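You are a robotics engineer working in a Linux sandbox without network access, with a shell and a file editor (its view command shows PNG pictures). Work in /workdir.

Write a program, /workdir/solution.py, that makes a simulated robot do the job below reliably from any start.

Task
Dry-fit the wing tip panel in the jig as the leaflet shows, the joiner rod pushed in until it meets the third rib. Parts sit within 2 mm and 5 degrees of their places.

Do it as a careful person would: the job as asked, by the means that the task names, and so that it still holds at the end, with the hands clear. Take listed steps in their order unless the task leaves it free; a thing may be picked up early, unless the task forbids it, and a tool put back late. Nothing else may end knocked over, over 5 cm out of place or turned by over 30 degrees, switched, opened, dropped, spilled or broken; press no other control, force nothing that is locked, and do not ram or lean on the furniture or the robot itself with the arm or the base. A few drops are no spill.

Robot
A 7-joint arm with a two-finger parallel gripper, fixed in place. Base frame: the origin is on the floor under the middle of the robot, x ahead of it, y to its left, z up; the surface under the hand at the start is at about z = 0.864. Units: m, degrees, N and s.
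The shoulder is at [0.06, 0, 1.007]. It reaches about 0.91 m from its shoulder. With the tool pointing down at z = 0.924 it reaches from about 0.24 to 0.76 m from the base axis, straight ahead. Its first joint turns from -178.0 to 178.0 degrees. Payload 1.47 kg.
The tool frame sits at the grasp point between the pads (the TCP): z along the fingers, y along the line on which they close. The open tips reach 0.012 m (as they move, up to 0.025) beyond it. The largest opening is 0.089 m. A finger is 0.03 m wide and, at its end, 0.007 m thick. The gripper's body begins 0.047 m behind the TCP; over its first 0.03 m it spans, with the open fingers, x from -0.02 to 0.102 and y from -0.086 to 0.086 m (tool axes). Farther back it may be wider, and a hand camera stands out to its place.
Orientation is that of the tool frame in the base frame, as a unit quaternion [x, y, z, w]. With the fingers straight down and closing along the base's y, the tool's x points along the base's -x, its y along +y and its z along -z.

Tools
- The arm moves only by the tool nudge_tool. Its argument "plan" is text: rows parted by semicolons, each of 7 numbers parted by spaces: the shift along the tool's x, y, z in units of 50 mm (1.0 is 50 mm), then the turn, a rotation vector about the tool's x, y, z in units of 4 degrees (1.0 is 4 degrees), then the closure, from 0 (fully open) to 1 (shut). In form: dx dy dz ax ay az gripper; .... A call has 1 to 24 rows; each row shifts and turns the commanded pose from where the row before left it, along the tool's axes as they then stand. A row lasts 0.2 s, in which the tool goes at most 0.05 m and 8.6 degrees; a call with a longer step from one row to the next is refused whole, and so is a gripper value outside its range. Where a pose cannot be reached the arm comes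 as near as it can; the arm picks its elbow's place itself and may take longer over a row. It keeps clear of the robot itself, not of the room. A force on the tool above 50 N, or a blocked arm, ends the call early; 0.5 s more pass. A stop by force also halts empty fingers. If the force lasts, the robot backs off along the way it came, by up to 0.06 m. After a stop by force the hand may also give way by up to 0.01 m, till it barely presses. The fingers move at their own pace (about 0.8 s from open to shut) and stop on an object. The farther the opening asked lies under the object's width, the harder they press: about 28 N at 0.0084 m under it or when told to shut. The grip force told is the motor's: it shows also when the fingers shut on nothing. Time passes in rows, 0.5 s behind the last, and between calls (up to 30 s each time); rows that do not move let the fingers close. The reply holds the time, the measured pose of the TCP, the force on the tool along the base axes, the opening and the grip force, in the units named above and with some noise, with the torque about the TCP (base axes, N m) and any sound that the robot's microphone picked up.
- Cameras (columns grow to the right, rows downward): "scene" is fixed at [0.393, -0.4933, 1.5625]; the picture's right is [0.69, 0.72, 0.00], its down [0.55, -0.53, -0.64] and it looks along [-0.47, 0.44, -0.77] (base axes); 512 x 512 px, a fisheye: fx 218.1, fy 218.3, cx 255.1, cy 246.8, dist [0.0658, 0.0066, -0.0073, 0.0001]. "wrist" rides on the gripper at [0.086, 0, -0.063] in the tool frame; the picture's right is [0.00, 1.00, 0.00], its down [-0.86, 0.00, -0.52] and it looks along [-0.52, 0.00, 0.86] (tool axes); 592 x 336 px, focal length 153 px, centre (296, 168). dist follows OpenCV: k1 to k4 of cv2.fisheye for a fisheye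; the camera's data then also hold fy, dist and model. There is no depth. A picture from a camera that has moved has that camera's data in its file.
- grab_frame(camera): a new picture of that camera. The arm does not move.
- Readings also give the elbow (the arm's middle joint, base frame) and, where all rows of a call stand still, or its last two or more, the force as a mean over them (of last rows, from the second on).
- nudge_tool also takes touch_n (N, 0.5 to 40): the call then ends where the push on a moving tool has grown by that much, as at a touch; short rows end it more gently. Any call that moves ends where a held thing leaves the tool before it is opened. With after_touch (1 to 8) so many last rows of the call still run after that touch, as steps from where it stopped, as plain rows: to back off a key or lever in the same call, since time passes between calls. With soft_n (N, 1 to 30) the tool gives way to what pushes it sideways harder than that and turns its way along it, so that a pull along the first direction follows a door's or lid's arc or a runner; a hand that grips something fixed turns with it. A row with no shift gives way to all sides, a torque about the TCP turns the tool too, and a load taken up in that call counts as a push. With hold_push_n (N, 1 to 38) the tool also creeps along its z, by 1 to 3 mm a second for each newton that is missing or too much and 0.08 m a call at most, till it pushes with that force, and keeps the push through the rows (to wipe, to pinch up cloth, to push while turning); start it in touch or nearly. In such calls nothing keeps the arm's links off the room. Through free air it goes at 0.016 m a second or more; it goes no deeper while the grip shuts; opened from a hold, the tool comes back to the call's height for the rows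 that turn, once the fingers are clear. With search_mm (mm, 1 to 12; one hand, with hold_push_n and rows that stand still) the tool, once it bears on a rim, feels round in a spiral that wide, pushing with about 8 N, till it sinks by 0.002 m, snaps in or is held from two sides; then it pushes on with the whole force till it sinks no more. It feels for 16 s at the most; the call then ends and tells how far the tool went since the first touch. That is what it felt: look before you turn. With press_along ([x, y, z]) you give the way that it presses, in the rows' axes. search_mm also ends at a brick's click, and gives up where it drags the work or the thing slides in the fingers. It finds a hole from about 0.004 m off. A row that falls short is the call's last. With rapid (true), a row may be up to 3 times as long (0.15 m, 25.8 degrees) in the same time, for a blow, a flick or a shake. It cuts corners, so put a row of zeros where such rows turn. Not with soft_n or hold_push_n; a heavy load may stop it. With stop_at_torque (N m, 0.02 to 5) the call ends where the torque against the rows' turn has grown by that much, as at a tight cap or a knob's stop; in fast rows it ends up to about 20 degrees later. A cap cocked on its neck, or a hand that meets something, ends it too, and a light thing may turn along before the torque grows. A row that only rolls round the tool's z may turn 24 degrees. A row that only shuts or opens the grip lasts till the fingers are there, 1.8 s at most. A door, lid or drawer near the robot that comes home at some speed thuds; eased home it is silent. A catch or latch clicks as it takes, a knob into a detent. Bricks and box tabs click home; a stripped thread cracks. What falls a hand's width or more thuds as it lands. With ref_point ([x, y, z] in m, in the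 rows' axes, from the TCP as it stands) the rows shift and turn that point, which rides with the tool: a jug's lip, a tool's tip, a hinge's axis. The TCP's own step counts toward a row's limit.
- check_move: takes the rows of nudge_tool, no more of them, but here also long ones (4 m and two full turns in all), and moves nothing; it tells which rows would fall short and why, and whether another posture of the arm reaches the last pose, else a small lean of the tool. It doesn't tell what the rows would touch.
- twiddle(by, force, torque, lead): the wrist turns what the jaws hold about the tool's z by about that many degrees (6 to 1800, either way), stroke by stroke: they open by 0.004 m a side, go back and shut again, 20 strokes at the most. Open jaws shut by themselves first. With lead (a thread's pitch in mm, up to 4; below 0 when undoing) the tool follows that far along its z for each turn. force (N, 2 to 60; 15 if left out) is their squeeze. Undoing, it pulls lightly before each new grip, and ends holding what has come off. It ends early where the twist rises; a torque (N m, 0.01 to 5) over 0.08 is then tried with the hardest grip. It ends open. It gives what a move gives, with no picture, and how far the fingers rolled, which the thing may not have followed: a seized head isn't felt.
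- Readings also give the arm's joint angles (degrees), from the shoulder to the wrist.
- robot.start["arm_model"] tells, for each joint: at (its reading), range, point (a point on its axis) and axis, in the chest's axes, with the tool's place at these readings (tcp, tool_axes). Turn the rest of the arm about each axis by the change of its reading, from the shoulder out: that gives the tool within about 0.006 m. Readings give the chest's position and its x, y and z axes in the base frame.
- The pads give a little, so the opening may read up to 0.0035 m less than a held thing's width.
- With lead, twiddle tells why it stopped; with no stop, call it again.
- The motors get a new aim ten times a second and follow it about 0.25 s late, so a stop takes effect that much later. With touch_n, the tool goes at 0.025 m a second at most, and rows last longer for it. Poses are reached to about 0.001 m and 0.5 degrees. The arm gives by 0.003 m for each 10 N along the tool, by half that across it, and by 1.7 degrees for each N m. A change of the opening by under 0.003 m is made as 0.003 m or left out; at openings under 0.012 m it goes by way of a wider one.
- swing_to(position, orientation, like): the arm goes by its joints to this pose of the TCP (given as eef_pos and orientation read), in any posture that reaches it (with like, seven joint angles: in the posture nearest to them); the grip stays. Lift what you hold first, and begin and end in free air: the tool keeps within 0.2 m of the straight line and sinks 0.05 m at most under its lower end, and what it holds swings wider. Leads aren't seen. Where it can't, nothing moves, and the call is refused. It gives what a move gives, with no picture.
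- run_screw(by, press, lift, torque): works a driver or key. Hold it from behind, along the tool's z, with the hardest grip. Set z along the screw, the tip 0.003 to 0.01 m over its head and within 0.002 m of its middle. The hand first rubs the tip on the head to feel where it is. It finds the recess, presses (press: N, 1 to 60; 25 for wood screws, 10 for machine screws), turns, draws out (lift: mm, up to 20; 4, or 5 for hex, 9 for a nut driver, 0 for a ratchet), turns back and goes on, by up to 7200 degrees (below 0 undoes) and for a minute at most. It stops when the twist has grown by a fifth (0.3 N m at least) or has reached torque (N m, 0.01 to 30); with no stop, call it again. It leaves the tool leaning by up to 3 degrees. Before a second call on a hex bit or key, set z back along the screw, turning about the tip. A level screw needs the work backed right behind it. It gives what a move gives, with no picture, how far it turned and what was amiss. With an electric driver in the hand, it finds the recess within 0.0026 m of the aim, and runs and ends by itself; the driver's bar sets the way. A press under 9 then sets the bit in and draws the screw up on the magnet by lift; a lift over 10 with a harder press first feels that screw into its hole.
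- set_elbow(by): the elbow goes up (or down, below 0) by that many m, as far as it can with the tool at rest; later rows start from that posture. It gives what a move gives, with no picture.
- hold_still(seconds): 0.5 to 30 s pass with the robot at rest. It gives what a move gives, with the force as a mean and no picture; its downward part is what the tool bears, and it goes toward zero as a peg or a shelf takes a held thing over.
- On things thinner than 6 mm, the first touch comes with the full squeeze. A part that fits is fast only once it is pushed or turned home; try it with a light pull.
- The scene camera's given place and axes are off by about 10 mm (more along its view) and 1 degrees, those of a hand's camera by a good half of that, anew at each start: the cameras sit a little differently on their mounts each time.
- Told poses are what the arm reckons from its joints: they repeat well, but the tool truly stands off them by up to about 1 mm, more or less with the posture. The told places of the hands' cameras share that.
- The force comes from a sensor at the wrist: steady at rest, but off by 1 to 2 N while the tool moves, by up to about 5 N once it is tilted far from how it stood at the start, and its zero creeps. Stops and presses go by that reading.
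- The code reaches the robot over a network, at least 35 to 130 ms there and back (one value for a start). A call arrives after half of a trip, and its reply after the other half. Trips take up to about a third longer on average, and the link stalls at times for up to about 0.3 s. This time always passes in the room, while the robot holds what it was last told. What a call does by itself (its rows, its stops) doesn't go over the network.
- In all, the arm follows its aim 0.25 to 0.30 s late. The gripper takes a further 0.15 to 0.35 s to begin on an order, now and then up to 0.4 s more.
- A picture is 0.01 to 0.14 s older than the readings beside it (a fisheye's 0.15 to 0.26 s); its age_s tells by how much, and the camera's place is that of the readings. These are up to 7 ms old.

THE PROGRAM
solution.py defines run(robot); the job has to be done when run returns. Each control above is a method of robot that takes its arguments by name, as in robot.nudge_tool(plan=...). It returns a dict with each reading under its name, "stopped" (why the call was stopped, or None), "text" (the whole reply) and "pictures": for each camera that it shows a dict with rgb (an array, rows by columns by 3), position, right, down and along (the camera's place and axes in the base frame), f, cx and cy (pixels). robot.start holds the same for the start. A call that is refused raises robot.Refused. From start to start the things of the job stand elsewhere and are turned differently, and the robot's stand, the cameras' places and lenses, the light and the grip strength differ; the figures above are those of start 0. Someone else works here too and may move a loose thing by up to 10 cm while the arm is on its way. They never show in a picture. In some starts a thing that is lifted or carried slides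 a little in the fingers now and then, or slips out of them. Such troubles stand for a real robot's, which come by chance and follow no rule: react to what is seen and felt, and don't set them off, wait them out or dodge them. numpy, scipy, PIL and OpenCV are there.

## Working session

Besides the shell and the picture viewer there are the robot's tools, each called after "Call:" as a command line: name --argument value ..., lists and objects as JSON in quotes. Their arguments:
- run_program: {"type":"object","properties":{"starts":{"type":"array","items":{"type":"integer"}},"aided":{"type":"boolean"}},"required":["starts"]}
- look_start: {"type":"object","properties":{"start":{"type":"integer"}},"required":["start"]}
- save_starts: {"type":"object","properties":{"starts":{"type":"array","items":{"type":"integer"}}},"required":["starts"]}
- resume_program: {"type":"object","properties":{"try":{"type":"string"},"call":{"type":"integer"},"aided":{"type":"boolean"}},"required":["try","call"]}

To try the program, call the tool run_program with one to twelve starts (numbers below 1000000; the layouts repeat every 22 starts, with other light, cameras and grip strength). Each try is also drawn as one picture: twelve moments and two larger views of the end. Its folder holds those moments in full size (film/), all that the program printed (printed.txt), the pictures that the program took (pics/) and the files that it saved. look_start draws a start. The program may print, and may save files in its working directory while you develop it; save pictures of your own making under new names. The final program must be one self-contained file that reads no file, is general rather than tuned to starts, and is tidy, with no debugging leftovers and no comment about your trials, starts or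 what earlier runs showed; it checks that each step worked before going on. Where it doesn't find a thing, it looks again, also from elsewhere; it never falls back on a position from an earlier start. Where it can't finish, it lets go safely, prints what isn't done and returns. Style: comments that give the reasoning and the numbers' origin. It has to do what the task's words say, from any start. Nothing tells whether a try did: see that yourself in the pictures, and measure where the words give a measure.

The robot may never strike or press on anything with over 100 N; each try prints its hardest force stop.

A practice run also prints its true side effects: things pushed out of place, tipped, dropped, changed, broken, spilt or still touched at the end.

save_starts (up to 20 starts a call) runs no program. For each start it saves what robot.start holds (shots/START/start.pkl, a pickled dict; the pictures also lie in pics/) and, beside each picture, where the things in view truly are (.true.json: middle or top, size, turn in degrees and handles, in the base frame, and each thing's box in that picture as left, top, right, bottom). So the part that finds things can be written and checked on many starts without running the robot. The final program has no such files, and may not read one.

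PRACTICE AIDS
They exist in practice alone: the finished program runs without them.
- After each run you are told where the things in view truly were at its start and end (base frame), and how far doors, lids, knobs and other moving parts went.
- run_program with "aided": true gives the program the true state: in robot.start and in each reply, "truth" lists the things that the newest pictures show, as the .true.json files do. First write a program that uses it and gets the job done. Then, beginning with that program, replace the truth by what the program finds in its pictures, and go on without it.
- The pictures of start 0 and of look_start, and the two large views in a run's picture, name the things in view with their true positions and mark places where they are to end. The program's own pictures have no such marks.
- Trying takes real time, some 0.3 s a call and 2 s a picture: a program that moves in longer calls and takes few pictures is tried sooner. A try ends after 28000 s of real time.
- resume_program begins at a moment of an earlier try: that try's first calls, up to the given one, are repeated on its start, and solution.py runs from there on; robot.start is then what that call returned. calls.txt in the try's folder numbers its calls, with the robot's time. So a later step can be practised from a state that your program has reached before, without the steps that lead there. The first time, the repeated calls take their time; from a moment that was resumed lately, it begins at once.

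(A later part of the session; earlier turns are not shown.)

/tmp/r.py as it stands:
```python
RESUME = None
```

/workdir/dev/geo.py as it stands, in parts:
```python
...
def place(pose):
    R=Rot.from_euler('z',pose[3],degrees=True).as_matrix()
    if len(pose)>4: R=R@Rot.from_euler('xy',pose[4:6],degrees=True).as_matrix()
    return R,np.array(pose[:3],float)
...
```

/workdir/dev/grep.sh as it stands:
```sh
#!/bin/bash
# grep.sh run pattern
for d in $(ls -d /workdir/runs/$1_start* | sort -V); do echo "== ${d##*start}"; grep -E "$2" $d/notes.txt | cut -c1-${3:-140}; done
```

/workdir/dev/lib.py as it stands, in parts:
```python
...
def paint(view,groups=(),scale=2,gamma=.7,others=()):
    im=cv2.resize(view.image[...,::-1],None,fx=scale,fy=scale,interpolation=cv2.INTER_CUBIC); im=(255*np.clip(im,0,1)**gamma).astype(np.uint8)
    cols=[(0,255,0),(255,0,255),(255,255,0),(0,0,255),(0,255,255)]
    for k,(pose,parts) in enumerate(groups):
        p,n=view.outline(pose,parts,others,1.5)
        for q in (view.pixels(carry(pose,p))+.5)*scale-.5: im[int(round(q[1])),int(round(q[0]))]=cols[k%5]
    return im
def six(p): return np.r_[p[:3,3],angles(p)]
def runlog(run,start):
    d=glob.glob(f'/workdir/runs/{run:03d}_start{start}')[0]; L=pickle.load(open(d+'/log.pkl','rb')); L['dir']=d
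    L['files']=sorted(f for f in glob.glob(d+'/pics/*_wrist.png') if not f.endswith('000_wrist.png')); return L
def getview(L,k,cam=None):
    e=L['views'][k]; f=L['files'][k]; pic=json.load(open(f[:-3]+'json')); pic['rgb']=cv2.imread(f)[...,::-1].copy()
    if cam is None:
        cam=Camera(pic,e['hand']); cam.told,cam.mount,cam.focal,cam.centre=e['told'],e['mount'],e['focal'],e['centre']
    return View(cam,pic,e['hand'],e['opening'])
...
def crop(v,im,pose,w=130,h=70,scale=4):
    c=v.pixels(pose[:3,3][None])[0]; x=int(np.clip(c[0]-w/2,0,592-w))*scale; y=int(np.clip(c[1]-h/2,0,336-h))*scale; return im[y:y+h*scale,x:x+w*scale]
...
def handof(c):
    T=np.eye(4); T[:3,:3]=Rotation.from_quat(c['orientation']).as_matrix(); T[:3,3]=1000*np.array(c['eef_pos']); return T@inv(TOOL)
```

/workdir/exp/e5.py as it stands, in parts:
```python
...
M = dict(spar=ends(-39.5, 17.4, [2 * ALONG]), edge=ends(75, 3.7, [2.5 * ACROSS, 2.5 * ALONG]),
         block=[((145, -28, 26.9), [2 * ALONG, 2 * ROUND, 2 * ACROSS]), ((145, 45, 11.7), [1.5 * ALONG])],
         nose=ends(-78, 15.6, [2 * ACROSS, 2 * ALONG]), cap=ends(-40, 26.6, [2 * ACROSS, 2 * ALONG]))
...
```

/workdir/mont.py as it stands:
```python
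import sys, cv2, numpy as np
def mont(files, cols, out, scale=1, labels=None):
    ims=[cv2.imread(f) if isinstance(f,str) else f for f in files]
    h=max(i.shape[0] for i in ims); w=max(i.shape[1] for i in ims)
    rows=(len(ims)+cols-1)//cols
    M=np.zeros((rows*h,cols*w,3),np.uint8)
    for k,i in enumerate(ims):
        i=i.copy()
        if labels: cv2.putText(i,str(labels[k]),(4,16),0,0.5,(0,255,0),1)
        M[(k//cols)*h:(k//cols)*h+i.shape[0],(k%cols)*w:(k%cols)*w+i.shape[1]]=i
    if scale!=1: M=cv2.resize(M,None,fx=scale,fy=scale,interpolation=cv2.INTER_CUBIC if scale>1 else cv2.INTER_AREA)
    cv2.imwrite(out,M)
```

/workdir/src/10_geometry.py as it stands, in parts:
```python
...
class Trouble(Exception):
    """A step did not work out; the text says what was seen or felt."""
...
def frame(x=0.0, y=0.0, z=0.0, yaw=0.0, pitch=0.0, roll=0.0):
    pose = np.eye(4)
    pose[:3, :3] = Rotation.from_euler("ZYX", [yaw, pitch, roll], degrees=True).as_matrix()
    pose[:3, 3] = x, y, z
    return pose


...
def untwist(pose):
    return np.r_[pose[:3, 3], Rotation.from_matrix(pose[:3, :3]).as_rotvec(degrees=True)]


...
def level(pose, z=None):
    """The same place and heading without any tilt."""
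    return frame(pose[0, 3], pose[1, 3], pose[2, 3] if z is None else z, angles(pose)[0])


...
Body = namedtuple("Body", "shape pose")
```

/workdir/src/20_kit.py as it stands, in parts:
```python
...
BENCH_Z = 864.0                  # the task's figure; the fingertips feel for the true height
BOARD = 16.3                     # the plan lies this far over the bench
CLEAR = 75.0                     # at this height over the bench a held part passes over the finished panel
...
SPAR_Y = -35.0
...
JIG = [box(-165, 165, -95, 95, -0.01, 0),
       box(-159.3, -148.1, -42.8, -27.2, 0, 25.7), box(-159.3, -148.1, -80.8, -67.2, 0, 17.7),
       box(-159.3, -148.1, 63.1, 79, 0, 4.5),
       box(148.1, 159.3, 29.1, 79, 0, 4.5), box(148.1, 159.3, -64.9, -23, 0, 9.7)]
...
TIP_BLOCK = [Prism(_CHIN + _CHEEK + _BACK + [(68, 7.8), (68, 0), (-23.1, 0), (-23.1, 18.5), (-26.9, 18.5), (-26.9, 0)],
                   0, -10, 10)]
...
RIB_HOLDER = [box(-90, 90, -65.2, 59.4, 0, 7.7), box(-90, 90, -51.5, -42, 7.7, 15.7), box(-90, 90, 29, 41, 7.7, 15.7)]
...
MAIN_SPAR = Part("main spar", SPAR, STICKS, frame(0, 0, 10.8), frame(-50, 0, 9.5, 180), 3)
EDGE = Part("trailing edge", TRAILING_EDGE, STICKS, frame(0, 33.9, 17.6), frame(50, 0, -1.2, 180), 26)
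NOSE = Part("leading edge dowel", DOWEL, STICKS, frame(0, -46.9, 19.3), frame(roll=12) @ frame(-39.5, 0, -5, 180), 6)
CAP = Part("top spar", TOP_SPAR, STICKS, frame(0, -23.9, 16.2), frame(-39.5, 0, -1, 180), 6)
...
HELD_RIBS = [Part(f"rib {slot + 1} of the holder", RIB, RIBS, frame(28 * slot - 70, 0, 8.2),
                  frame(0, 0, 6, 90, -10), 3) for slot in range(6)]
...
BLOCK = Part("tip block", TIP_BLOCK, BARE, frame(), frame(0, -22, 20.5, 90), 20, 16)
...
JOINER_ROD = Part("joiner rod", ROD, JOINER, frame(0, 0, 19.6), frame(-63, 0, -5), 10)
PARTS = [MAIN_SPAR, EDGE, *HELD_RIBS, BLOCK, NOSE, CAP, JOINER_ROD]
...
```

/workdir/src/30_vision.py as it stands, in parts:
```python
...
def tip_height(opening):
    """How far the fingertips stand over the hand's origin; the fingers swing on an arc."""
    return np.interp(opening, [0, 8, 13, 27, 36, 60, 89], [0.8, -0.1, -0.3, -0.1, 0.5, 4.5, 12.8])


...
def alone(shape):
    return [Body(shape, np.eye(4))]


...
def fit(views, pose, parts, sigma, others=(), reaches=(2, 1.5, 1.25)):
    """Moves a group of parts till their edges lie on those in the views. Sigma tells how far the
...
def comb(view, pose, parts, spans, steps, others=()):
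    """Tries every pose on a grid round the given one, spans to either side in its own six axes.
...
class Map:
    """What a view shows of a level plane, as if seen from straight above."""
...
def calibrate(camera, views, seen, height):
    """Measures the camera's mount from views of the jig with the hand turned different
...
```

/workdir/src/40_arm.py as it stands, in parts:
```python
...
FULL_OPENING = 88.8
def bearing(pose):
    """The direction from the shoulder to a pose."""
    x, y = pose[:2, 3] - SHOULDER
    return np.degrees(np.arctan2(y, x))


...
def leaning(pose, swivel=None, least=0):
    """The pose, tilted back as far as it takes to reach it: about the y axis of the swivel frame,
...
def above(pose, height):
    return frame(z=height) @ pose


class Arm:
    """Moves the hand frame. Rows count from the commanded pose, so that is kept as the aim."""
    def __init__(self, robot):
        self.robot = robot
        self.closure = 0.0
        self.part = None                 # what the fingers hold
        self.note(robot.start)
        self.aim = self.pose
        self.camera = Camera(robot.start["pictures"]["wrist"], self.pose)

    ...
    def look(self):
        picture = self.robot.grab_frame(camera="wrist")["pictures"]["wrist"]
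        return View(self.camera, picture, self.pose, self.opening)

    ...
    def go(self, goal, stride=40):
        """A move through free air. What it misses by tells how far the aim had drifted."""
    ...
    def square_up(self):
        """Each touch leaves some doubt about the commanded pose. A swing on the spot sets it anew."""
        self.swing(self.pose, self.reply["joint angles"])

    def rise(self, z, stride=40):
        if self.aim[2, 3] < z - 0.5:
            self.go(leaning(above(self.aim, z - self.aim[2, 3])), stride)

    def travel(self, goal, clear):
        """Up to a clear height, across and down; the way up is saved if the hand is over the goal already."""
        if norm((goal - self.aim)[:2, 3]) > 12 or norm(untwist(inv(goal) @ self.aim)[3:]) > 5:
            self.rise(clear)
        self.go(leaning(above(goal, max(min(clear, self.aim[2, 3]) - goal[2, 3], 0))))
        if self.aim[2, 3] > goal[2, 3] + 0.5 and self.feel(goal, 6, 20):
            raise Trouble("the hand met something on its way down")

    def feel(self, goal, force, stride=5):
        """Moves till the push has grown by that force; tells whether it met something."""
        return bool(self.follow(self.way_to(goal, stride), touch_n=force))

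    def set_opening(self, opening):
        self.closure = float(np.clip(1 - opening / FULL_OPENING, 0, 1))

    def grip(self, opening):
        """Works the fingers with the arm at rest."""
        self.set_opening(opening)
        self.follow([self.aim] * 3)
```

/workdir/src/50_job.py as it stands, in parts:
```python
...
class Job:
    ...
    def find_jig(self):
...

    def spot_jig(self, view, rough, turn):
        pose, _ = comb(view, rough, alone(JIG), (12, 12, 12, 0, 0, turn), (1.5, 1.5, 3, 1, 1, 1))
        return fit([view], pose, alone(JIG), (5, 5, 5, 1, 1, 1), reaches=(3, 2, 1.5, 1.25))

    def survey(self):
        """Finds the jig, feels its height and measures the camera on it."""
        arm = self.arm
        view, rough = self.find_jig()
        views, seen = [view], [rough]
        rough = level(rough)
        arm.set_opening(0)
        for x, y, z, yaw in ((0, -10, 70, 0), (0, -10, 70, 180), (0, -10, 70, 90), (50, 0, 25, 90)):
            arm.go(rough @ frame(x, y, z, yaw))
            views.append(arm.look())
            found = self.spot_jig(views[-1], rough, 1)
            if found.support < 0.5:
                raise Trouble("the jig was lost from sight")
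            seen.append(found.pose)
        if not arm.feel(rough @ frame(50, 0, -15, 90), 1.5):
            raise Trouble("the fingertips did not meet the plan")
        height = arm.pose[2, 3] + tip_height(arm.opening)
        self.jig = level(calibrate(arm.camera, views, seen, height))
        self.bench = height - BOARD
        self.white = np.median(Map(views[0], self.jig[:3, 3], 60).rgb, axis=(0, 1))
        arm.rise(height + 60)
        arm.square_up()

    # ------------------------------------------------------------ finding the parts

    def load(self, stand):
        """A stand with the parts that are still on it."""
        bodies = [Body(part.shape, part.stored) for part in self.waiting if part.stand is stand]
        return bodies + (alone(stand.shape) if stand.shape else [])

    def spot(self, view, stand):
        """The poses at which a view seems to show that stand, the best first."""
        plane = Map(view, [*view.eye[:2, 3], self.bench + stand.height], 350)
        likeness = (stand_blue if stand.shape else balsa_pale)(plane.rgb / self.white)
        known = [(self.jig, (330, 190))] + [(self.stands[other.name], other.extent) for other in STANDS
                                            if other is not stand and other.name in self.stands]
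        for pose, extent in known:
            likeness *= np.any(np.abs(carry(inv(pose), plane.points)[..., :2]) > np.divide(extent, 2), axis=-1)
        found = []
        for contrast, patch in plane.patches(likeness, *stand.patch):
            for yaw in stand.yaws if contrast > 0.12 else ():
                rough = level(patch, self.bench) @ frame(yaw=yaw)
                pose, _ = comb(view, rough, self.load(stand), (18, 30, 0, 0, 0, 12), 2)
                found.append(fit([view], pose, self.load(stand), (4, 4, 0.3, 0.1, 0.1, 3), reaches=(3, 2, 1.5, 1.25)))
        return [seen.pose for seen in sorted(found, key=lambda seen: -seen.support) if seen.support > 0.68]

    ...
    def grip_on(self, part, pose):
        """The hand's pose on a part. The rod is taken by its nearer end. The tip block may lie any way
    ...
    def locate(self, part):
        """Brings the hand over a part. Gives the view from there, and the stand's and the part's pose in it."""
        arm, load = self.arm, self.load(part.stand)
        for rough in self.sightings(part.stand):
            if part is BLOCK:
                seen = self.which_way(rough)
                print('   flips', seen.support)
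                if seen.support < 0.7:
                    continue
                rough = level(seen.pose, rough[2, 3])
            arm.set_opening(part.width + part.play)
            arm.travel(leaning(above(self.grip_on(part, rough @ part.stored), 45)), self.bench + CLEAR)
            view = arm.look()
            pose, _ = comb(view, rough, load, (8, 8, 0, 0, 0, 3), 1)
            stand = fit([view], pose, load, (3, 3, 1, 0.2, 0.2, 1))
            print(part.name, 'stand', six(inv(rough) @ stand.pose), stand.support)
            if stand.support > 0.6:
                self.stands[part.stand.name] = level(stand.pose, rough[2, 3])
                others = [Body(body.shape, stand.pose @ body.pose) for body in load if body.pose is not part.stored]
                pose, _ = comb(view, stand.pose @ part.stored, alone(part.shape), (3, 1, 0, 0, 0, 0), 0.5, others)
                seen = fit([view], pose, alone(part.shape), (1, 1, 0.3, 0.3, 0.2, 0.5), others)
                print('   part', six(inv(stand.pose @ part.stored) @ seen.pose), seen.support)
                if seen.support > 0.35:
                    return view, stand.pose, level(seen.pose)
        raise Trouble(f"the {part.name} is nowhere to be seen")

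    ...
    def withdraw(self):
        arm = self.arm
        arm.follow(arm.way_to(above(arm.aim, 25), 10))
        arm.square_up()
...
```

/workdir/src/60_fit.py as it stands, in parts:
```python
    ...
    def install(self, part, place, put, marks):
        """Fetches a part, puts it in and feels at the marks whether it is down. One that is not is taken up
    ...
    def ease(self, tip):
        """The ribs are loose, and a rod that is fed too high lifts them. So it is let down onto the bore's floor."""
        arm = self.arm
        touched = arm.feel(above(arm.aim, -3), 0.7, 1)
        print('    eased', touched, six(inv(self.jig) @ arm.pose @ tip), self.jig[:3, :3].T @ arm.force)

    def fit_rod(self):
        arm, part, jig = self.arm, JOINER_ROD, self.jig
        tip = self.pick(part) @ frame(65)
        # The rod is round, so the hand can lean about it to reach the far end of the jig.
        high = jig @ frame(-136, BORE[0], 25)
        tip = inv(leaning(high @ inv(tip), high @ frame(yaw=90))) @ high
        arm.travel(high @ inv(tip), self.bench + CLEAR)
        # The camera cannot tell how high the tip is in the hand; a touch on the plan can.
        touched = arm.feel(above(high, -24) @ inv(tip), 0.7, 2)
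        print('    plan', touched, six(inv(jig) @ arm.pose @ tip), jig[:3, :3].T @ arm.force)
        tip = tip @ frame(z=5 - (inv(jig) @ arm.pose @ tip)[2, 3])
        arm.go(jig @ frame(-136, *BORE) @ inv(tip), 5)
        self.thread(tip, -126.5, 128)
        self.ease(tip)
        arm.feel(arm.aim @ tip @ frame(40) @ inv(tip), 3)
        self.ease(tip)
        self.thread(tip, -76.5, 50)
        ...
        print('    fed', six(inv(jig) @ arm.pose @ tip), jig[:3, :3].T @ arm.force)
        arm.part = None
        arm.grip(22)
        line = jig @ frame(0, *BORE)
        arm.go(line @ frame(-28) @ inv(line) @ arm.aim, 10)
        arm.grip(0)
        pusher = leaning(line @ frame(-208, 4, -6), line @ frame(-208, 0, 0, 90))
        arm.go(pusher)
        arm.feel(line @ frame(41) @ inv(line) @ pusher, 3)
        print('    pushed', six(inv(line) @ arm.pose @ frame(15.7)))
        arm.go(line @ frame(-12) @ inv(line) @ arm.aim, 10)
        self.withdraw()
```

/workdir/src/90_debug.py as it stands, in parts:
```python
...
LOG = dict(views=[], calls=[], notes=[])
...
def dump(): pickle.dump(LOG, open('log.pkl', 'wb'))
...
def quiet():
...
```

View /workdir/v/a.png

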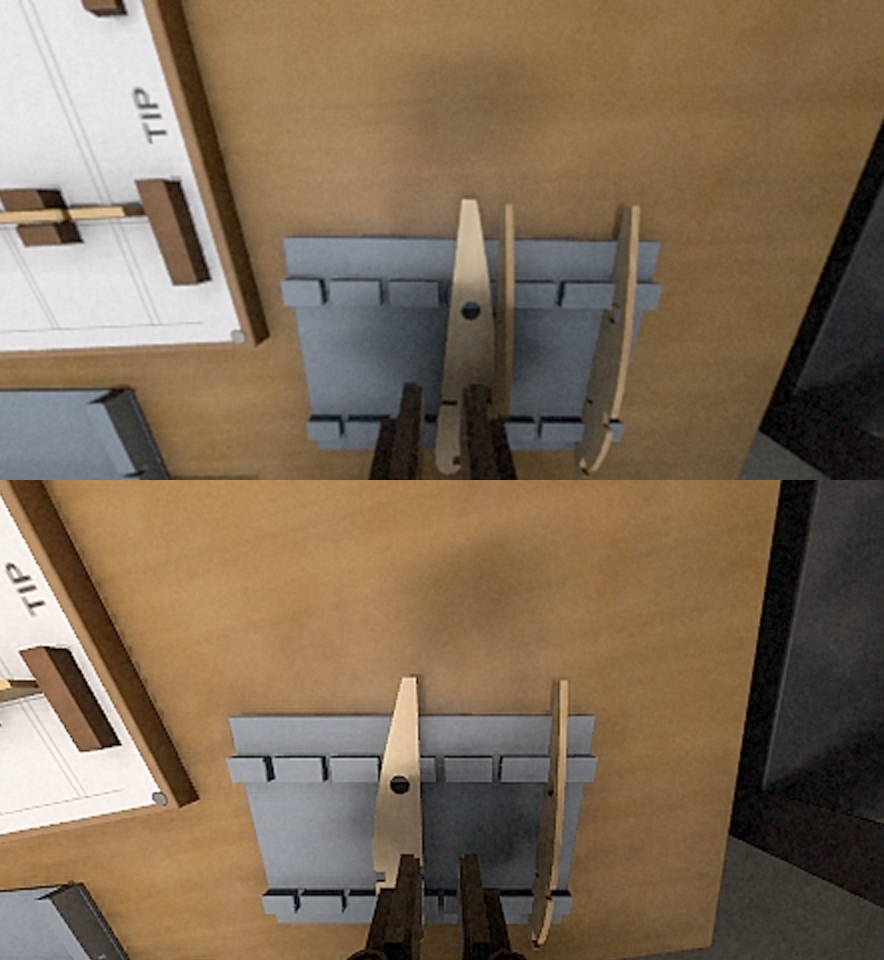

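```bash
cd /workdir; cat >> dev/lib.py <<'E'
def after(L,t): return [k for k,e in enumerate(L['views']) if L['calls'][e['call']-1]['t']>t]
def save(ims,cols=2,name='a'):
    ims=list(ims); h,w=ims[0].shape[:2]; ims=[cv2.resize(i,(w,h)) for i in ims]+[np.zeros_like(ims[0])]*(-len(ims)%cols)
    cv2.imwrite(f'/workdir/v/{name}.png',np.vstack([np.hstack(ims[i:i+cols]) for i in range(0,len(ims),cols)]))
E
python3 - <<'E'
exec(open('/workdir/dev/lib.py').read())
L=runlog(27,15)
ims=[paint(getview(L,k),scale=1) for k in (1,2)]
L=runlog(27,17); k=after(L,235.2)[0]; ims+=[paint(getview(L,k),scale=1),paint(getview(L,k+1),scale=1)]
L=runlog(27,28); k=after(L,438.6)[0]; print(k,len(L['views'])); ims+=[paint(getview(L,k+j),scale=1) for j in (2,3)]
save(ims)
E
```

```text
25 37
```

View /workdir/v/a.png

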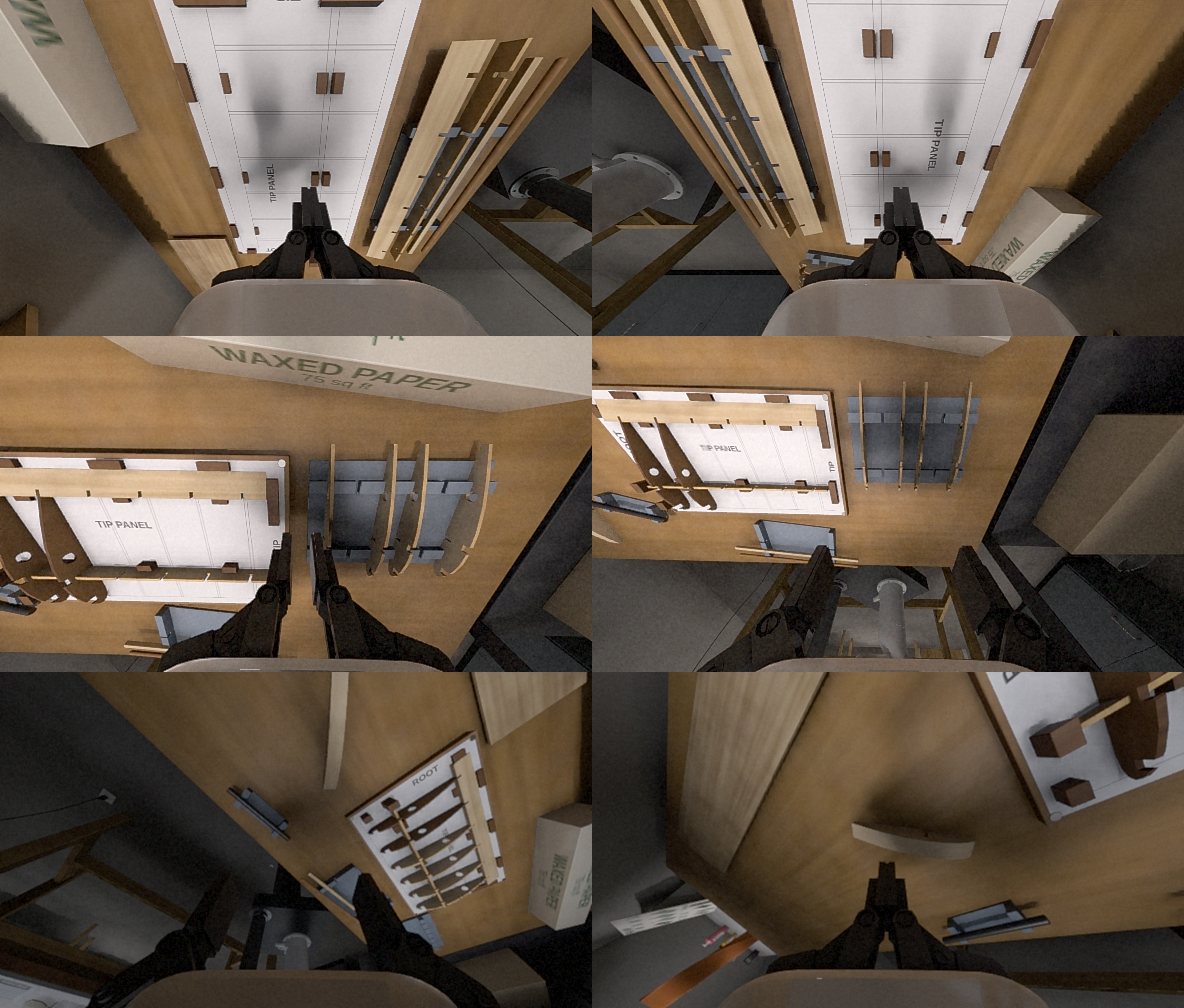

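```bash
cd /workdir; python3 - <<'E'
exec(open('/workdir/dev/lib.py').read())
for d in sorted(glob.glob('runs/02[457]_start*')):
    r,n=int(d[5:8]),int(d.split('start')[1]); L=runlog(r,n); e=L['views'][-1]
    if 'jig' in L: print(r,n,untwist(inv(e['told'])@e['mount']),e['focal'],e['centre'],six(L['jig'])[2:4])
L=runlog(27,17); J=L['jig']; k=after(L,235.2)[0]; v=getview(L,k)
T=[t for t in L['calls'][L['views'][k]['call']-1]['truth'] if t['name']=='rib holder'][0]; print(T)
st=pickle.load(open(L['dir']+'/state_rib2.pkl','rb')); H=st['stands']['rib holder']; print(six(H))
load=[Body(p.shape,p.stored) for p in HELD_RIBS if p.name in st['waiting']]+alone(RIB_HOLDER)
im=paint(v,[(J,alone(JIG)),(H,load)],scale=3); cv2.imwrite('v/a.png',im[200:800,300:1600])
E
grep -E "stand|part" runs/027_start17/notes.txt
```

```text
24 0 [-2.63  5.58 -1.36 -0.08 -0.25  0.24] 153.0 [295.5 167.5] [880.2  -44.93]
24 10 [-1.1  -4.03 -0.3   0.26 -0.15 -0.26] 153.0 [295.5 167.5] [880.1  -44.83]
24 11 [ 3.68  0.06 -7.46 -0.14  0.25  0.05] 153.0 [295.5 167.5] [880.4  -44.84]
24 12 [-7.49  2.03 -0.48 -0.34 -0.4   0.05] 153.0 [295.5 167.5] [880.2  -45.06]
24 13 [-2.5   1.77  7.33 -0.4   0.15 -0.2 ] 153.0 [295.5 167.5] [880.2  -45.21]
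24 4 [-0.59  3.01  2.91 -0.89 -0.06  0.37] 153.0 [295.5 167.5] [880.7  -44.93]
24 7 [-1.54 -1.45  5.98  0.35  0.35 -0.01] 153.0 [295.5 167.5] [879.5  -44.93]
24 9 [-3.29  2.75  9.63  0.18 -0.24 -0.05] 153.0 [295.5 167.5] [877.7  -44.82]
25 0 [-2.69  5.41 -1.33 -0.09 -0.22  0.2 ] 153.0 [295.5 167.5] [880.2  -44.91]
25 10 [-0.85 -4.07 -0.43  0.25 -0.22 -0.22] 153.0 [295.5 167.5] [880.2  -44.91]
25 13 [-2.22  1.65  7.26 -0.4   0.13 -0.17] 153.0 [295.5 167.5] [880.3  -45.24]
25 14 [-1.6   0.61  5.68  0.42 -0.11 -0.18] 153.0 [295.5 167.5] [880.5  -45.23]
27 16 [ 0.24  0.41  0.92 -0.11  0.63 -0.49] 153.0 [295.5 167.5] [879.9  -45.07]
27 17 [-3.12 -3.13 -3.1   0.09 -0.71 -0.29] 153.0 [295.5 167.5] [880.2  -44.56]
27 18 [ 5.77 -6.85  0.65 -0.3   0.12 -0.36] 153.0 [295.5 167.5] [880.3 -90.1]
27 19 [-1.16 -4.07 -2.87  0.43 -0.01 -0.29] 153.0 [295.5 167.5] [880.5  -45.06]
27 21 [-4.71  0.08 12.46  0.47  0.25 -0.13] 153.0 [295.5 167.5] [879.9  -45.25]
27 23 [-1.43 -4.59  5.46  0.27  0.44  0.1 ] 153.0 [295.5 167.5] [880.2  -45.02]
27 24 [ 1.9  -0.92  1.9  -0.34  0.05 -0.04] 153.0 [295.5 167.5] [879.9  -45.26]
27 25 [-4.39  0.3  -5.22  0.17  0.02 -0.59] 153.0 [295.5 167.5] [880.5  -45.08]
27 28 [ 1.93  0.1  -7.32  0.43 -0.51 -0.17] 153.0 [295.5 167.5] [880.1  -44.87]
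27 30 [ 1.55  3.28 -2.36  0.04 -0.48  0.19] 153.0 [295.5 167.5] [879.4  -44.85]
27 44 [  0.13  -0.31 -14.43   0.1   -0.12  -0.65] 153.0 [295.5 167.5] [879.9  -45.16]
{'name': 'rib holder', 'centre': [0.491, 0.42, 0.872], 'size': [0.18, 0.125, 0.016], 'yaw': -44.0, 'tilt': 0, 'foot_top_z': [0.864, 0.88]}
[472.23 440.86 863.9  -43.82   0.     0.  ]
main spar stand [ 0.18  0.44 -0.29  0.07 -0.01  0.38] 0.81
   part [-0.34  0.07 -0.38 -0.01  0.02  0.26] 1.0
   grip 2.7 [ 0.  -0.1  0.1] [ 0.11  0.55 -0.15  0.    0.1   0.21] on part [-50.    0.    9.5 180.    0.    0. ]
trailing edge stand [ 0.36 -1.25 -0.33  0.25 -0.03  0.02] 0.87
   part [0.02 0.06 0.   0.01 0.07 0.28] 0.97
   grip 26.1 [-0.3 -0.2  0.3] [ 0.07  0.33 -0.3  -0.12 -0.1   0.05] on part [ 50.    0.   -1.2 180.    0.    0. ]
rib 2 of the holder stand [ 1.17 -1.87  0.57  0.12 -0.21  0.13] 0.79
   part [-0.04 -0.01  0.01  0.12 -0.06 -0.04] 0.94
rib 3 of the holder stand [-0.38 -0.1   1.08 -0.06  0.12  0.11] 0.71
   part [ 0.01 -0.16 -0.1   0.09 -0.12  0.05] 0.76
   grip 2.7 [-0.3  0.1  0.1] [ 0.15  0.01  0.04 -0.05 -0.02  0.11] on part [ -0.  -0.   6.  90. -10.   0.]
rib 6 of the holder stand [ 0.47 -0.66  0.06  0.26 -0.2   0.31] 0.75
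   part [ 0.06  0.05 -0.04  0.06 -0.21 -0.09] 0.84
   grip 2.7 [-0.7 -0.1  0.1] [ 0.23  0.05  0.08 -0.02 -0.02  0.09] on part [  0.  -0.   6.  90. -10.   0.]
rib 1 of the holder stand [ 0.16  1.07  0.66 -0.   -0.04  0.32] 0.68
   part [ 4.09 -0.21  0.01 -0.73 -0.08  0.02] 0.27
rib 1 of the holder stand [ 1.69 -1.41  1.04 -0.02 -0.02  0.32] 0.65
   part [ 4.03  1.04  0.07 -0.52 -0.05 -0.07] 0.3
    held = self.fetch_block() if part is BLOCK else self.pick(part)
    held = self.take(part, self.locate(part)[2])
    raise Trouble(f"the {part.name} is nowhere to be seen")
```

View /workdir/v/a.png

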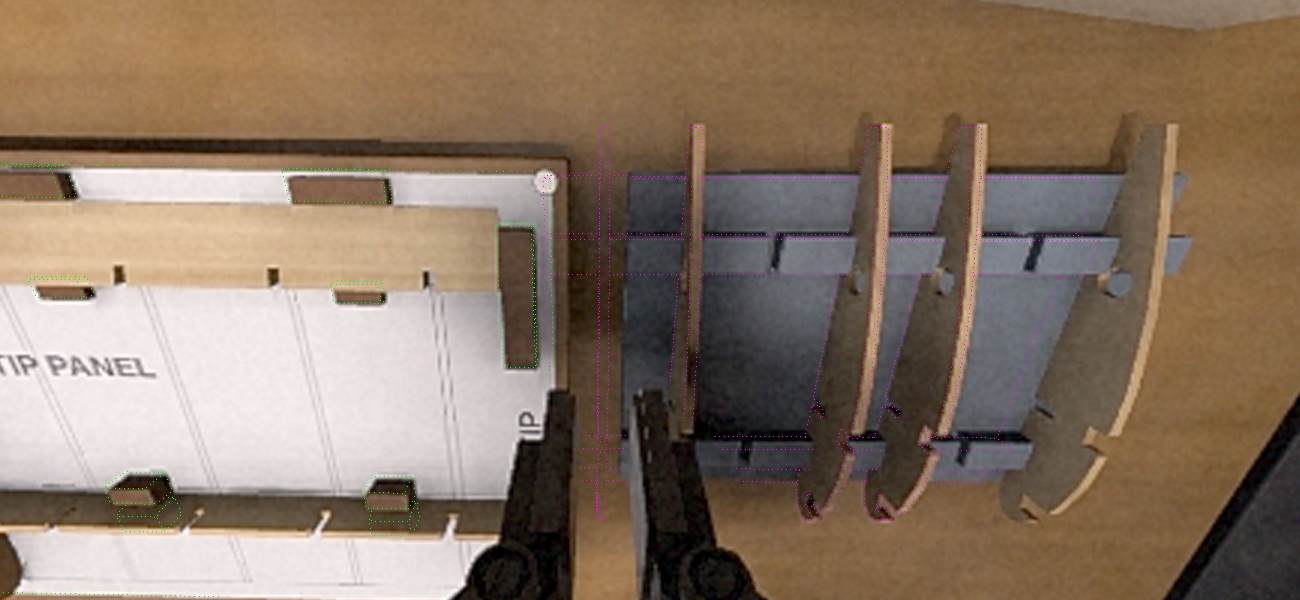

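```bash
cd /workdir; python3 - <<'E'
exec(open('/workdir/dev/lib.py').read())
for r,n in ((24,9),(24,7),(24,4),(27,30),(27,17),(27,44)):
    L=runlog(r,n); c=[c for c in L['calls'] if c['stopped']][0]; print(r,n,handof(c)[2,3].round(1),c['grip_width'],c['contact_force'],c['stopped'])
L=runlog(27,28); k=after(L,438.6)[0]; v=getview(L,k+3)
t=[t for t in L['calls'][L['views'][k+3]['call']-1]['truth'] if 'block' in t['name']][0]; print(t)
P=frame(*(1000*np.array(t['centre'][:2])),863.8,t['yaw'])@frame(0,3.5)
ims=[]
for turn in (frame(),frame(0,-7,0,180)):
    p,s=comb(v,P@turn,alone(TIP_BLOCK),(9,12,0,0,0,4),1.5); f=fit([v],p,alone(TIP_BLOCK),(3,3,1,.2,.2,2)); print(s,f.support,untwist(inv(P@turn)@f.pose))
    ims.append(crop(v,paint(v,[(f.pose,alone(TIP_BLOCK))],scale=4),P,150,70))
save(ims)
E
dev/grep.sh 027 "flips|heights" 60 | tr '\n' ' ' | sed 's/heights//g; s/  */ /g; s/== /\n/g'
```

```text
24 9 876.9 0.0 [-0.2, -0.3, 1.0] stopped in row 9: the force on the tool changed by as much as was asked; the commanded pose now lies on the row's line, as far along as the tool got
24 7 878.7 0.0 [-0.1, -0.4, 1.0] stopped in row 9: the force on the tool changed by as much as was asked; the commanded pose now lies on the row's line, as far along as the tool got
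24 4 879.9 0.0 [-0.4, -0.2, 1.0] stopped in row 8: the force on the tool changed by as much as was asked; the commanded pose now lies on the row's line, as far along as the tool got
27 30 878.6 0.0 [-0.2, -0.4, 1.2] stopped in row 7: the force on the tool changed by as much as was asked; the commanded pose now lies on the row's line, as far along as the tool got
27 17 879.4 0.0 [-0.1, -0.4, 0.9] stopped in row 8: the force on the tool changed by as much as was asked; the commanded pose now lies on the row's line, as far along as the tool got
27 44 879.1 0.0 [0.5, 0.0, 0.5] stopped in row 5: the force on the tool changed by as much as was asked; the commanded pose now lies on the row's line, as far along as the tool got
{'name': 'slotted tip block', 'centre': [0.032, 0.757, 0.877], 'size': [0.02, 0.143, 0.027], 'yaw': 6.0, 'tilt': 0, 'foot_top_z': [0.864, 0.891]}
0.35747346 0.6724137931034483 [-1.    0.99 -0.04  0.08  0.03  0.37]
0.3054868 0.4069767441860465 [ 1.43 -0.46 -0.61  0.01  0.06 -5.81]

15 
16 [-0.1 -0. ] [-0.9 -1.3] [-1.1 -1. ] [-1.1 -0.9] [-1. -0.9] 
17 [-0.4 -0.2] [-1.1 -0.9] [-0.9 -1. ] [-0.9 -1.3] 
18 [-0.2 -0. ] [-1.3 -1.2] [-1. -1.2] [-1.4 -1.3] [-1.5 -1.4] [-1. -1.2] [-1.1 -1.3] [-1.4 -1.1] flips 0.82 [-1.3 -1.4] [-0.7 -0.5] [-0.3 -0.6] [-1.4 -1.3 -1.2 -1.6 -1.5 -1. -0.3 -0.9 -0.1 -0. 
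19 [-0.1 -0.2] [-0.7 -0.8] [-0.9 -0.9] [-1. -1.] [-0.8 -1.1] [-0.9 -1.1] [-0.9 -1.1] [-1.1 -1.2] flips 0.87 flips 0.83 [-1.1 -0.9] [-0.5 -0.8] [-0.3 -0.4] [ 8.2 -0.9 -1.2 -1.1 -1. -1.1 0.2 -0.8 -0.4 -0. 
21 [-0. -0.] [-0.9 -1.1] [-1.3 -0.9] [-1.2 -1.1] [-1.2 -1.1] [-0.7 -0.8] [-0.9 -0.9] [-1.2 -1.1] flips 0.74 flips 0.83 [-0.7 -1.1] [-0.3 -0.9] [ 0.2 -0. ] 
23 [ 0.3 -0.2] [-1. -0.9] [-1.3 -1.3] [-1. -0.9] [-1.4 -1.1] [-1.2 -1.1] [-1.3 -1.1] [-1.5 -1. ] flips 0.28 flips 0.29 flips 0.92 flips 0.9 [-0.8 -0.9] [-0.6 -0.9] [-0.3 -0.2] [ 7.8 -0.9 -1.1 -0.9 -1.1 -1.2 -0.1 -0.7 -0. -0. 
24 [-0. -0.2] [-0.8 -0.7] [-1.1 -0.9] [-1.3 -1.2] [-1.1 -1.2] [-0.9 -0.9] [-1.1 -1.2] [-0.8 -1.2] flips 0.93 flips 0.94 [-1.4 -1.4] [-0.5 -0.8] [-0.2 -0.1] [ 8.6 -0.9 -1.4 -1.1 -1. -0.8 -0.2 -0.7 -0.1 -0. 
25 [-0.3 -0.2] [-1.1 -1.2] [-1.3 -1.1] [-1.5 -1.2] [-1.2 -1.2] [-1.4 -1.5] [-1.7 -1.5] [-1.3 -1.2] flips 0.77 [-1.3 -1. ] [-1.1 -1.2] [-0.5 -0.6] 
28 [-0.1 -0.2] [-1.1 -0.9] [-1.1 -1.1] [-1.1 -1.1] [-1. -1.1] [-1.2 -1. ] [-0.9 -0.9] [-1. -1.] flips 0.67 flips 0.67 flips 0.67 flips 0.66 
30 [-0.6 -0.1] [-1.3 -1.3] [-1. -1.3] [-1.3 -1.4] [-1.2 -1.2] [-1. -1.2] 
44 [-0.2 -0. ] [-1. -0.9] [-1.5 -1. ] [-1. -1.2] [-1.3 -0.9] [-1.1 -1. ] [-1. -0.9] [-0.6 -0.9] flips 0.3 flips 0.81 flips 0.93 [-0.9 -0.8] [-0.6 -0.6] [-0.1 -0.1] [-1. -0.9 -1.2 -1.1 -1.1 -1. 0.1 -0.6 -0.2 -0. 
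```

View /workdir/v/a.png

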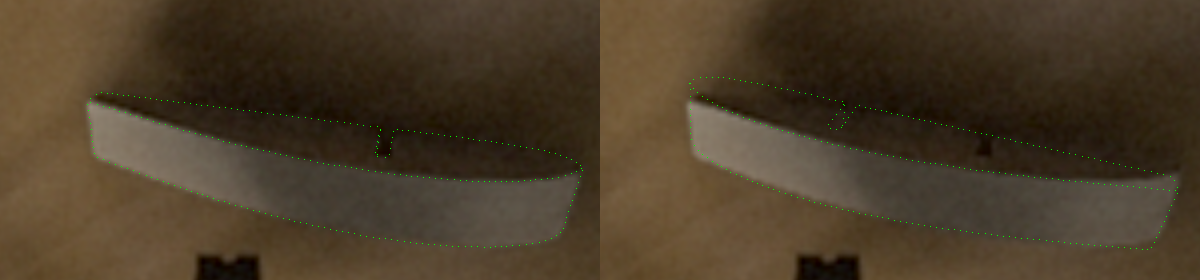

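```bash
cd /workdir; cat > dev/ed.py <<'E'
def sub(f,a,b):
    f='/workdir/'+f; t=open(f).read(); assert t.count(a)==1,(f,t.count(a),a); open(f,'w').write(t.replace(a,b))
def between(f,a,b,new):
    f='/workdir/'+f; t=open(f).read(); i=t.index(a); j=t.index(b,i+1) if b else len(t); open(f,'w').write(t[:i]+new+t[j:])
E
python3 - <<'E'
exec(open('/workdir/dev/ed.py').read())
between('src/50_job.py','    def spot_jig(','    # ------------------------------------------------------------ finding','''    def spot_jig(self, view, rough, turn):
        """Till it is measured, the camera may stand up to 15 mm off its told place, so the search is wide."""
        pose, _ = comb(view, rough, alone(JIG), (24, 24, 15, 0, 0, turn), (2, 2, 3, 1, 1, 1.5))
        return fit([view], pose, alone(JIG), (5, 5, 5, 1, 1, 1), reaches=(3, 2, 1.5, 1.25))

    def survey(self):
        """Finds the jig, feels its height and measures the camera on it."""
        arm = self.arm
        view, rough = self.find_jig()
        views, seen = [view], [rough]
        rough = level(rough, BENCH_Z + BOARD)
        arm.set_opening(0)
        # Turning the hand shows where the camera stands, and moving it along the jig which way it faces.
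        for x, y, z, yaw in ((0, -10, 70, 0), (-90, -20, 70, 90), (0, -10, 70, 180), (110, -20, 70, 90), (50, 0, 25, 90)):
            arm.go(leaning(rough @ frame(x, y, z, yaw)))
            view = arm.look()
            found = self.spot_jig(view, seen[-1], 1)
            print('   jig', six(inv(seen[-1]) @ found.pose), found.support)
            if found.support > 0.5:
                views.append(view)
                seen.append(found.pose)
        if len(views) < 5:
            raise Trouble("the jig was lost from sight")
        if not arm.touch(rough @ frame(50, 0, -12, 90), 1.5):
            raise Trouble("the fingertips did not meet the plan")
        height = arm.pose[2, 3] + tip_height(arm.opening)
        self.jig = level(calibrate(arm.camera, views, seen, height))
        print('   survey', six(self.jig), untwist(inv(arm.camera.told) @ arm.camera.mount))
        self.bench = height - BOARD
        self.white = np.median(Map(views[0], self.jig[:3, 3], 60).rgb, axis=(0, 1))
        arm.rise(height + 60)
        arm.square_up()

''')
sub('src/40_arm.py','''    def set_opening(''','''    def touch(self, goal, force, stride=3):
        """As feel, for a measurement: noise may stop the hand in the air, but hardly twice in one place."""
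        for _ in range(8):
            before = self.pose
            if not self.feel(goal, force, stride):
                return False
            if norm((self.pose - before)[:3, 3]) < 1:
                return True
        return False

    def set_opening(''')
sub('src/50_job.py','if seen.support < 0.7:','if seen.support < 0.55:')
sub('src/50_job.py','(18, 30, 0, 0, 0, 12), 2)','(36, 30, 0, 0, 0, 12), 2)')
sub('src/50_job.py','''            pose, _ = comb(view, rough, load, (8, 8, 0, 0, 0, 3), 1)
''','''            # The search spans more than the 28 mm from slot to slot, by which the holder is easily mistaken.
            pose, _ = comb(view, rough, load, (36, 8, 0, 0, 0, 3), 1)
''')
sub('src/60_fit.py','touched = arm.feel(above(high, -24) @ inv(tip), 0.7, 2)','touched = arm.touch(above(high, -25) @ inv(tip), 1.2, 2)')
sub('src/60_fit.py','arm.feel(above(arm.aim, -3), 0.7, 1)','arm.feel(above(arm.aim, -3), 1, 1)')
sub('src/60_fit.py','arm.feel(line @ frame(41) @ inv(line) @ pusher, 3)','arm.touch(line @ frame(41) @ inv(line) @ pusher, 3, 5)')
open('/workdir/src/90_debug.py','a').write('''
_plan = Arm.plan
def plan(self, poses):
    LOG.setdefault('plans', {})[len(LOG['calls'])] = (self.aim.copy(), [p.copy() for p in poses]); return _plan(self, poses)
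Arm.plan = plan
''')
E
cat > exp/e7.py <<'E'
import random
def drop(job, part):
    arm = job.arm; pose = job.locate(part)[2]; grip = job.grip_on(part, pose)
    arm.travel(leaning(above(grip, 28)), job.bench + CLEAR); arm.feel(grip, 3); arm.grip(0)
    h = random.uniform(25, 60); arm.go(leaning(above(arm.aim, h)), 10)
    job.waiting = [p for p in job.waiting if p is not part]
    arm.grip(part.width + 4); job.withdraw(); arm.set_opening(FULL_OPENING)
    first = len(LOG['views']); base = frame(*pose[:2, 3], job.bench + 95, bearing(pose))
    for x, y in ((-10, 0), (-60, 60), (-60, -60)):
        arm.go(leaning(base @ frame(x, y))); arm.look()
    LOG.setdefault('drops', []).append(dict(part=part.name, pose=pose, h=h, first=first, stands=dict(job.stands), waiting=[p.name for p in job.waiting], bench=job.bench, white=job.white, jig=job.jig,
         fitted=[([p.name for p in PARTS if p.shape is b.shape][0], b.pose) for b in job.fitted]))
def run(robot):
    quiet(); random.seed(int(robot.start['pictures']['wrist']['rgb'].sum()))
    job = Job(robot)
    try:
        job.survey(); LOG['jig'] = job.jig; kind = random.choice('ABCC')
        if kind != 'A': job.install(MAIN_SPAR, frame(0, SPAR_Y), job.put_spar, M['spar'])
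        if kind == 'C': job.install(EDGE, frame(0, 72.2), job.put_edge, M['edge'])
        for part in dict(A=[MAIN_SPAR], B=[EDGE], C=[NOSE, CAP])[kind] + [HELD_RIBS[1], HELD_RIBS[4], JOINER_ROD, BLOCK]:
            try: drop(job, part)
            except Trouble: print(traceback.format_exc())
    except Exception as e: print(traceback.format_exc()); builtins.print(repr(e))
    dump()
E
echo "RESUME=None" > /tmp/r.py; ./build.sh /tmp/r.py exp/e5.py exp/e7.py
```

```text
(no output)
```

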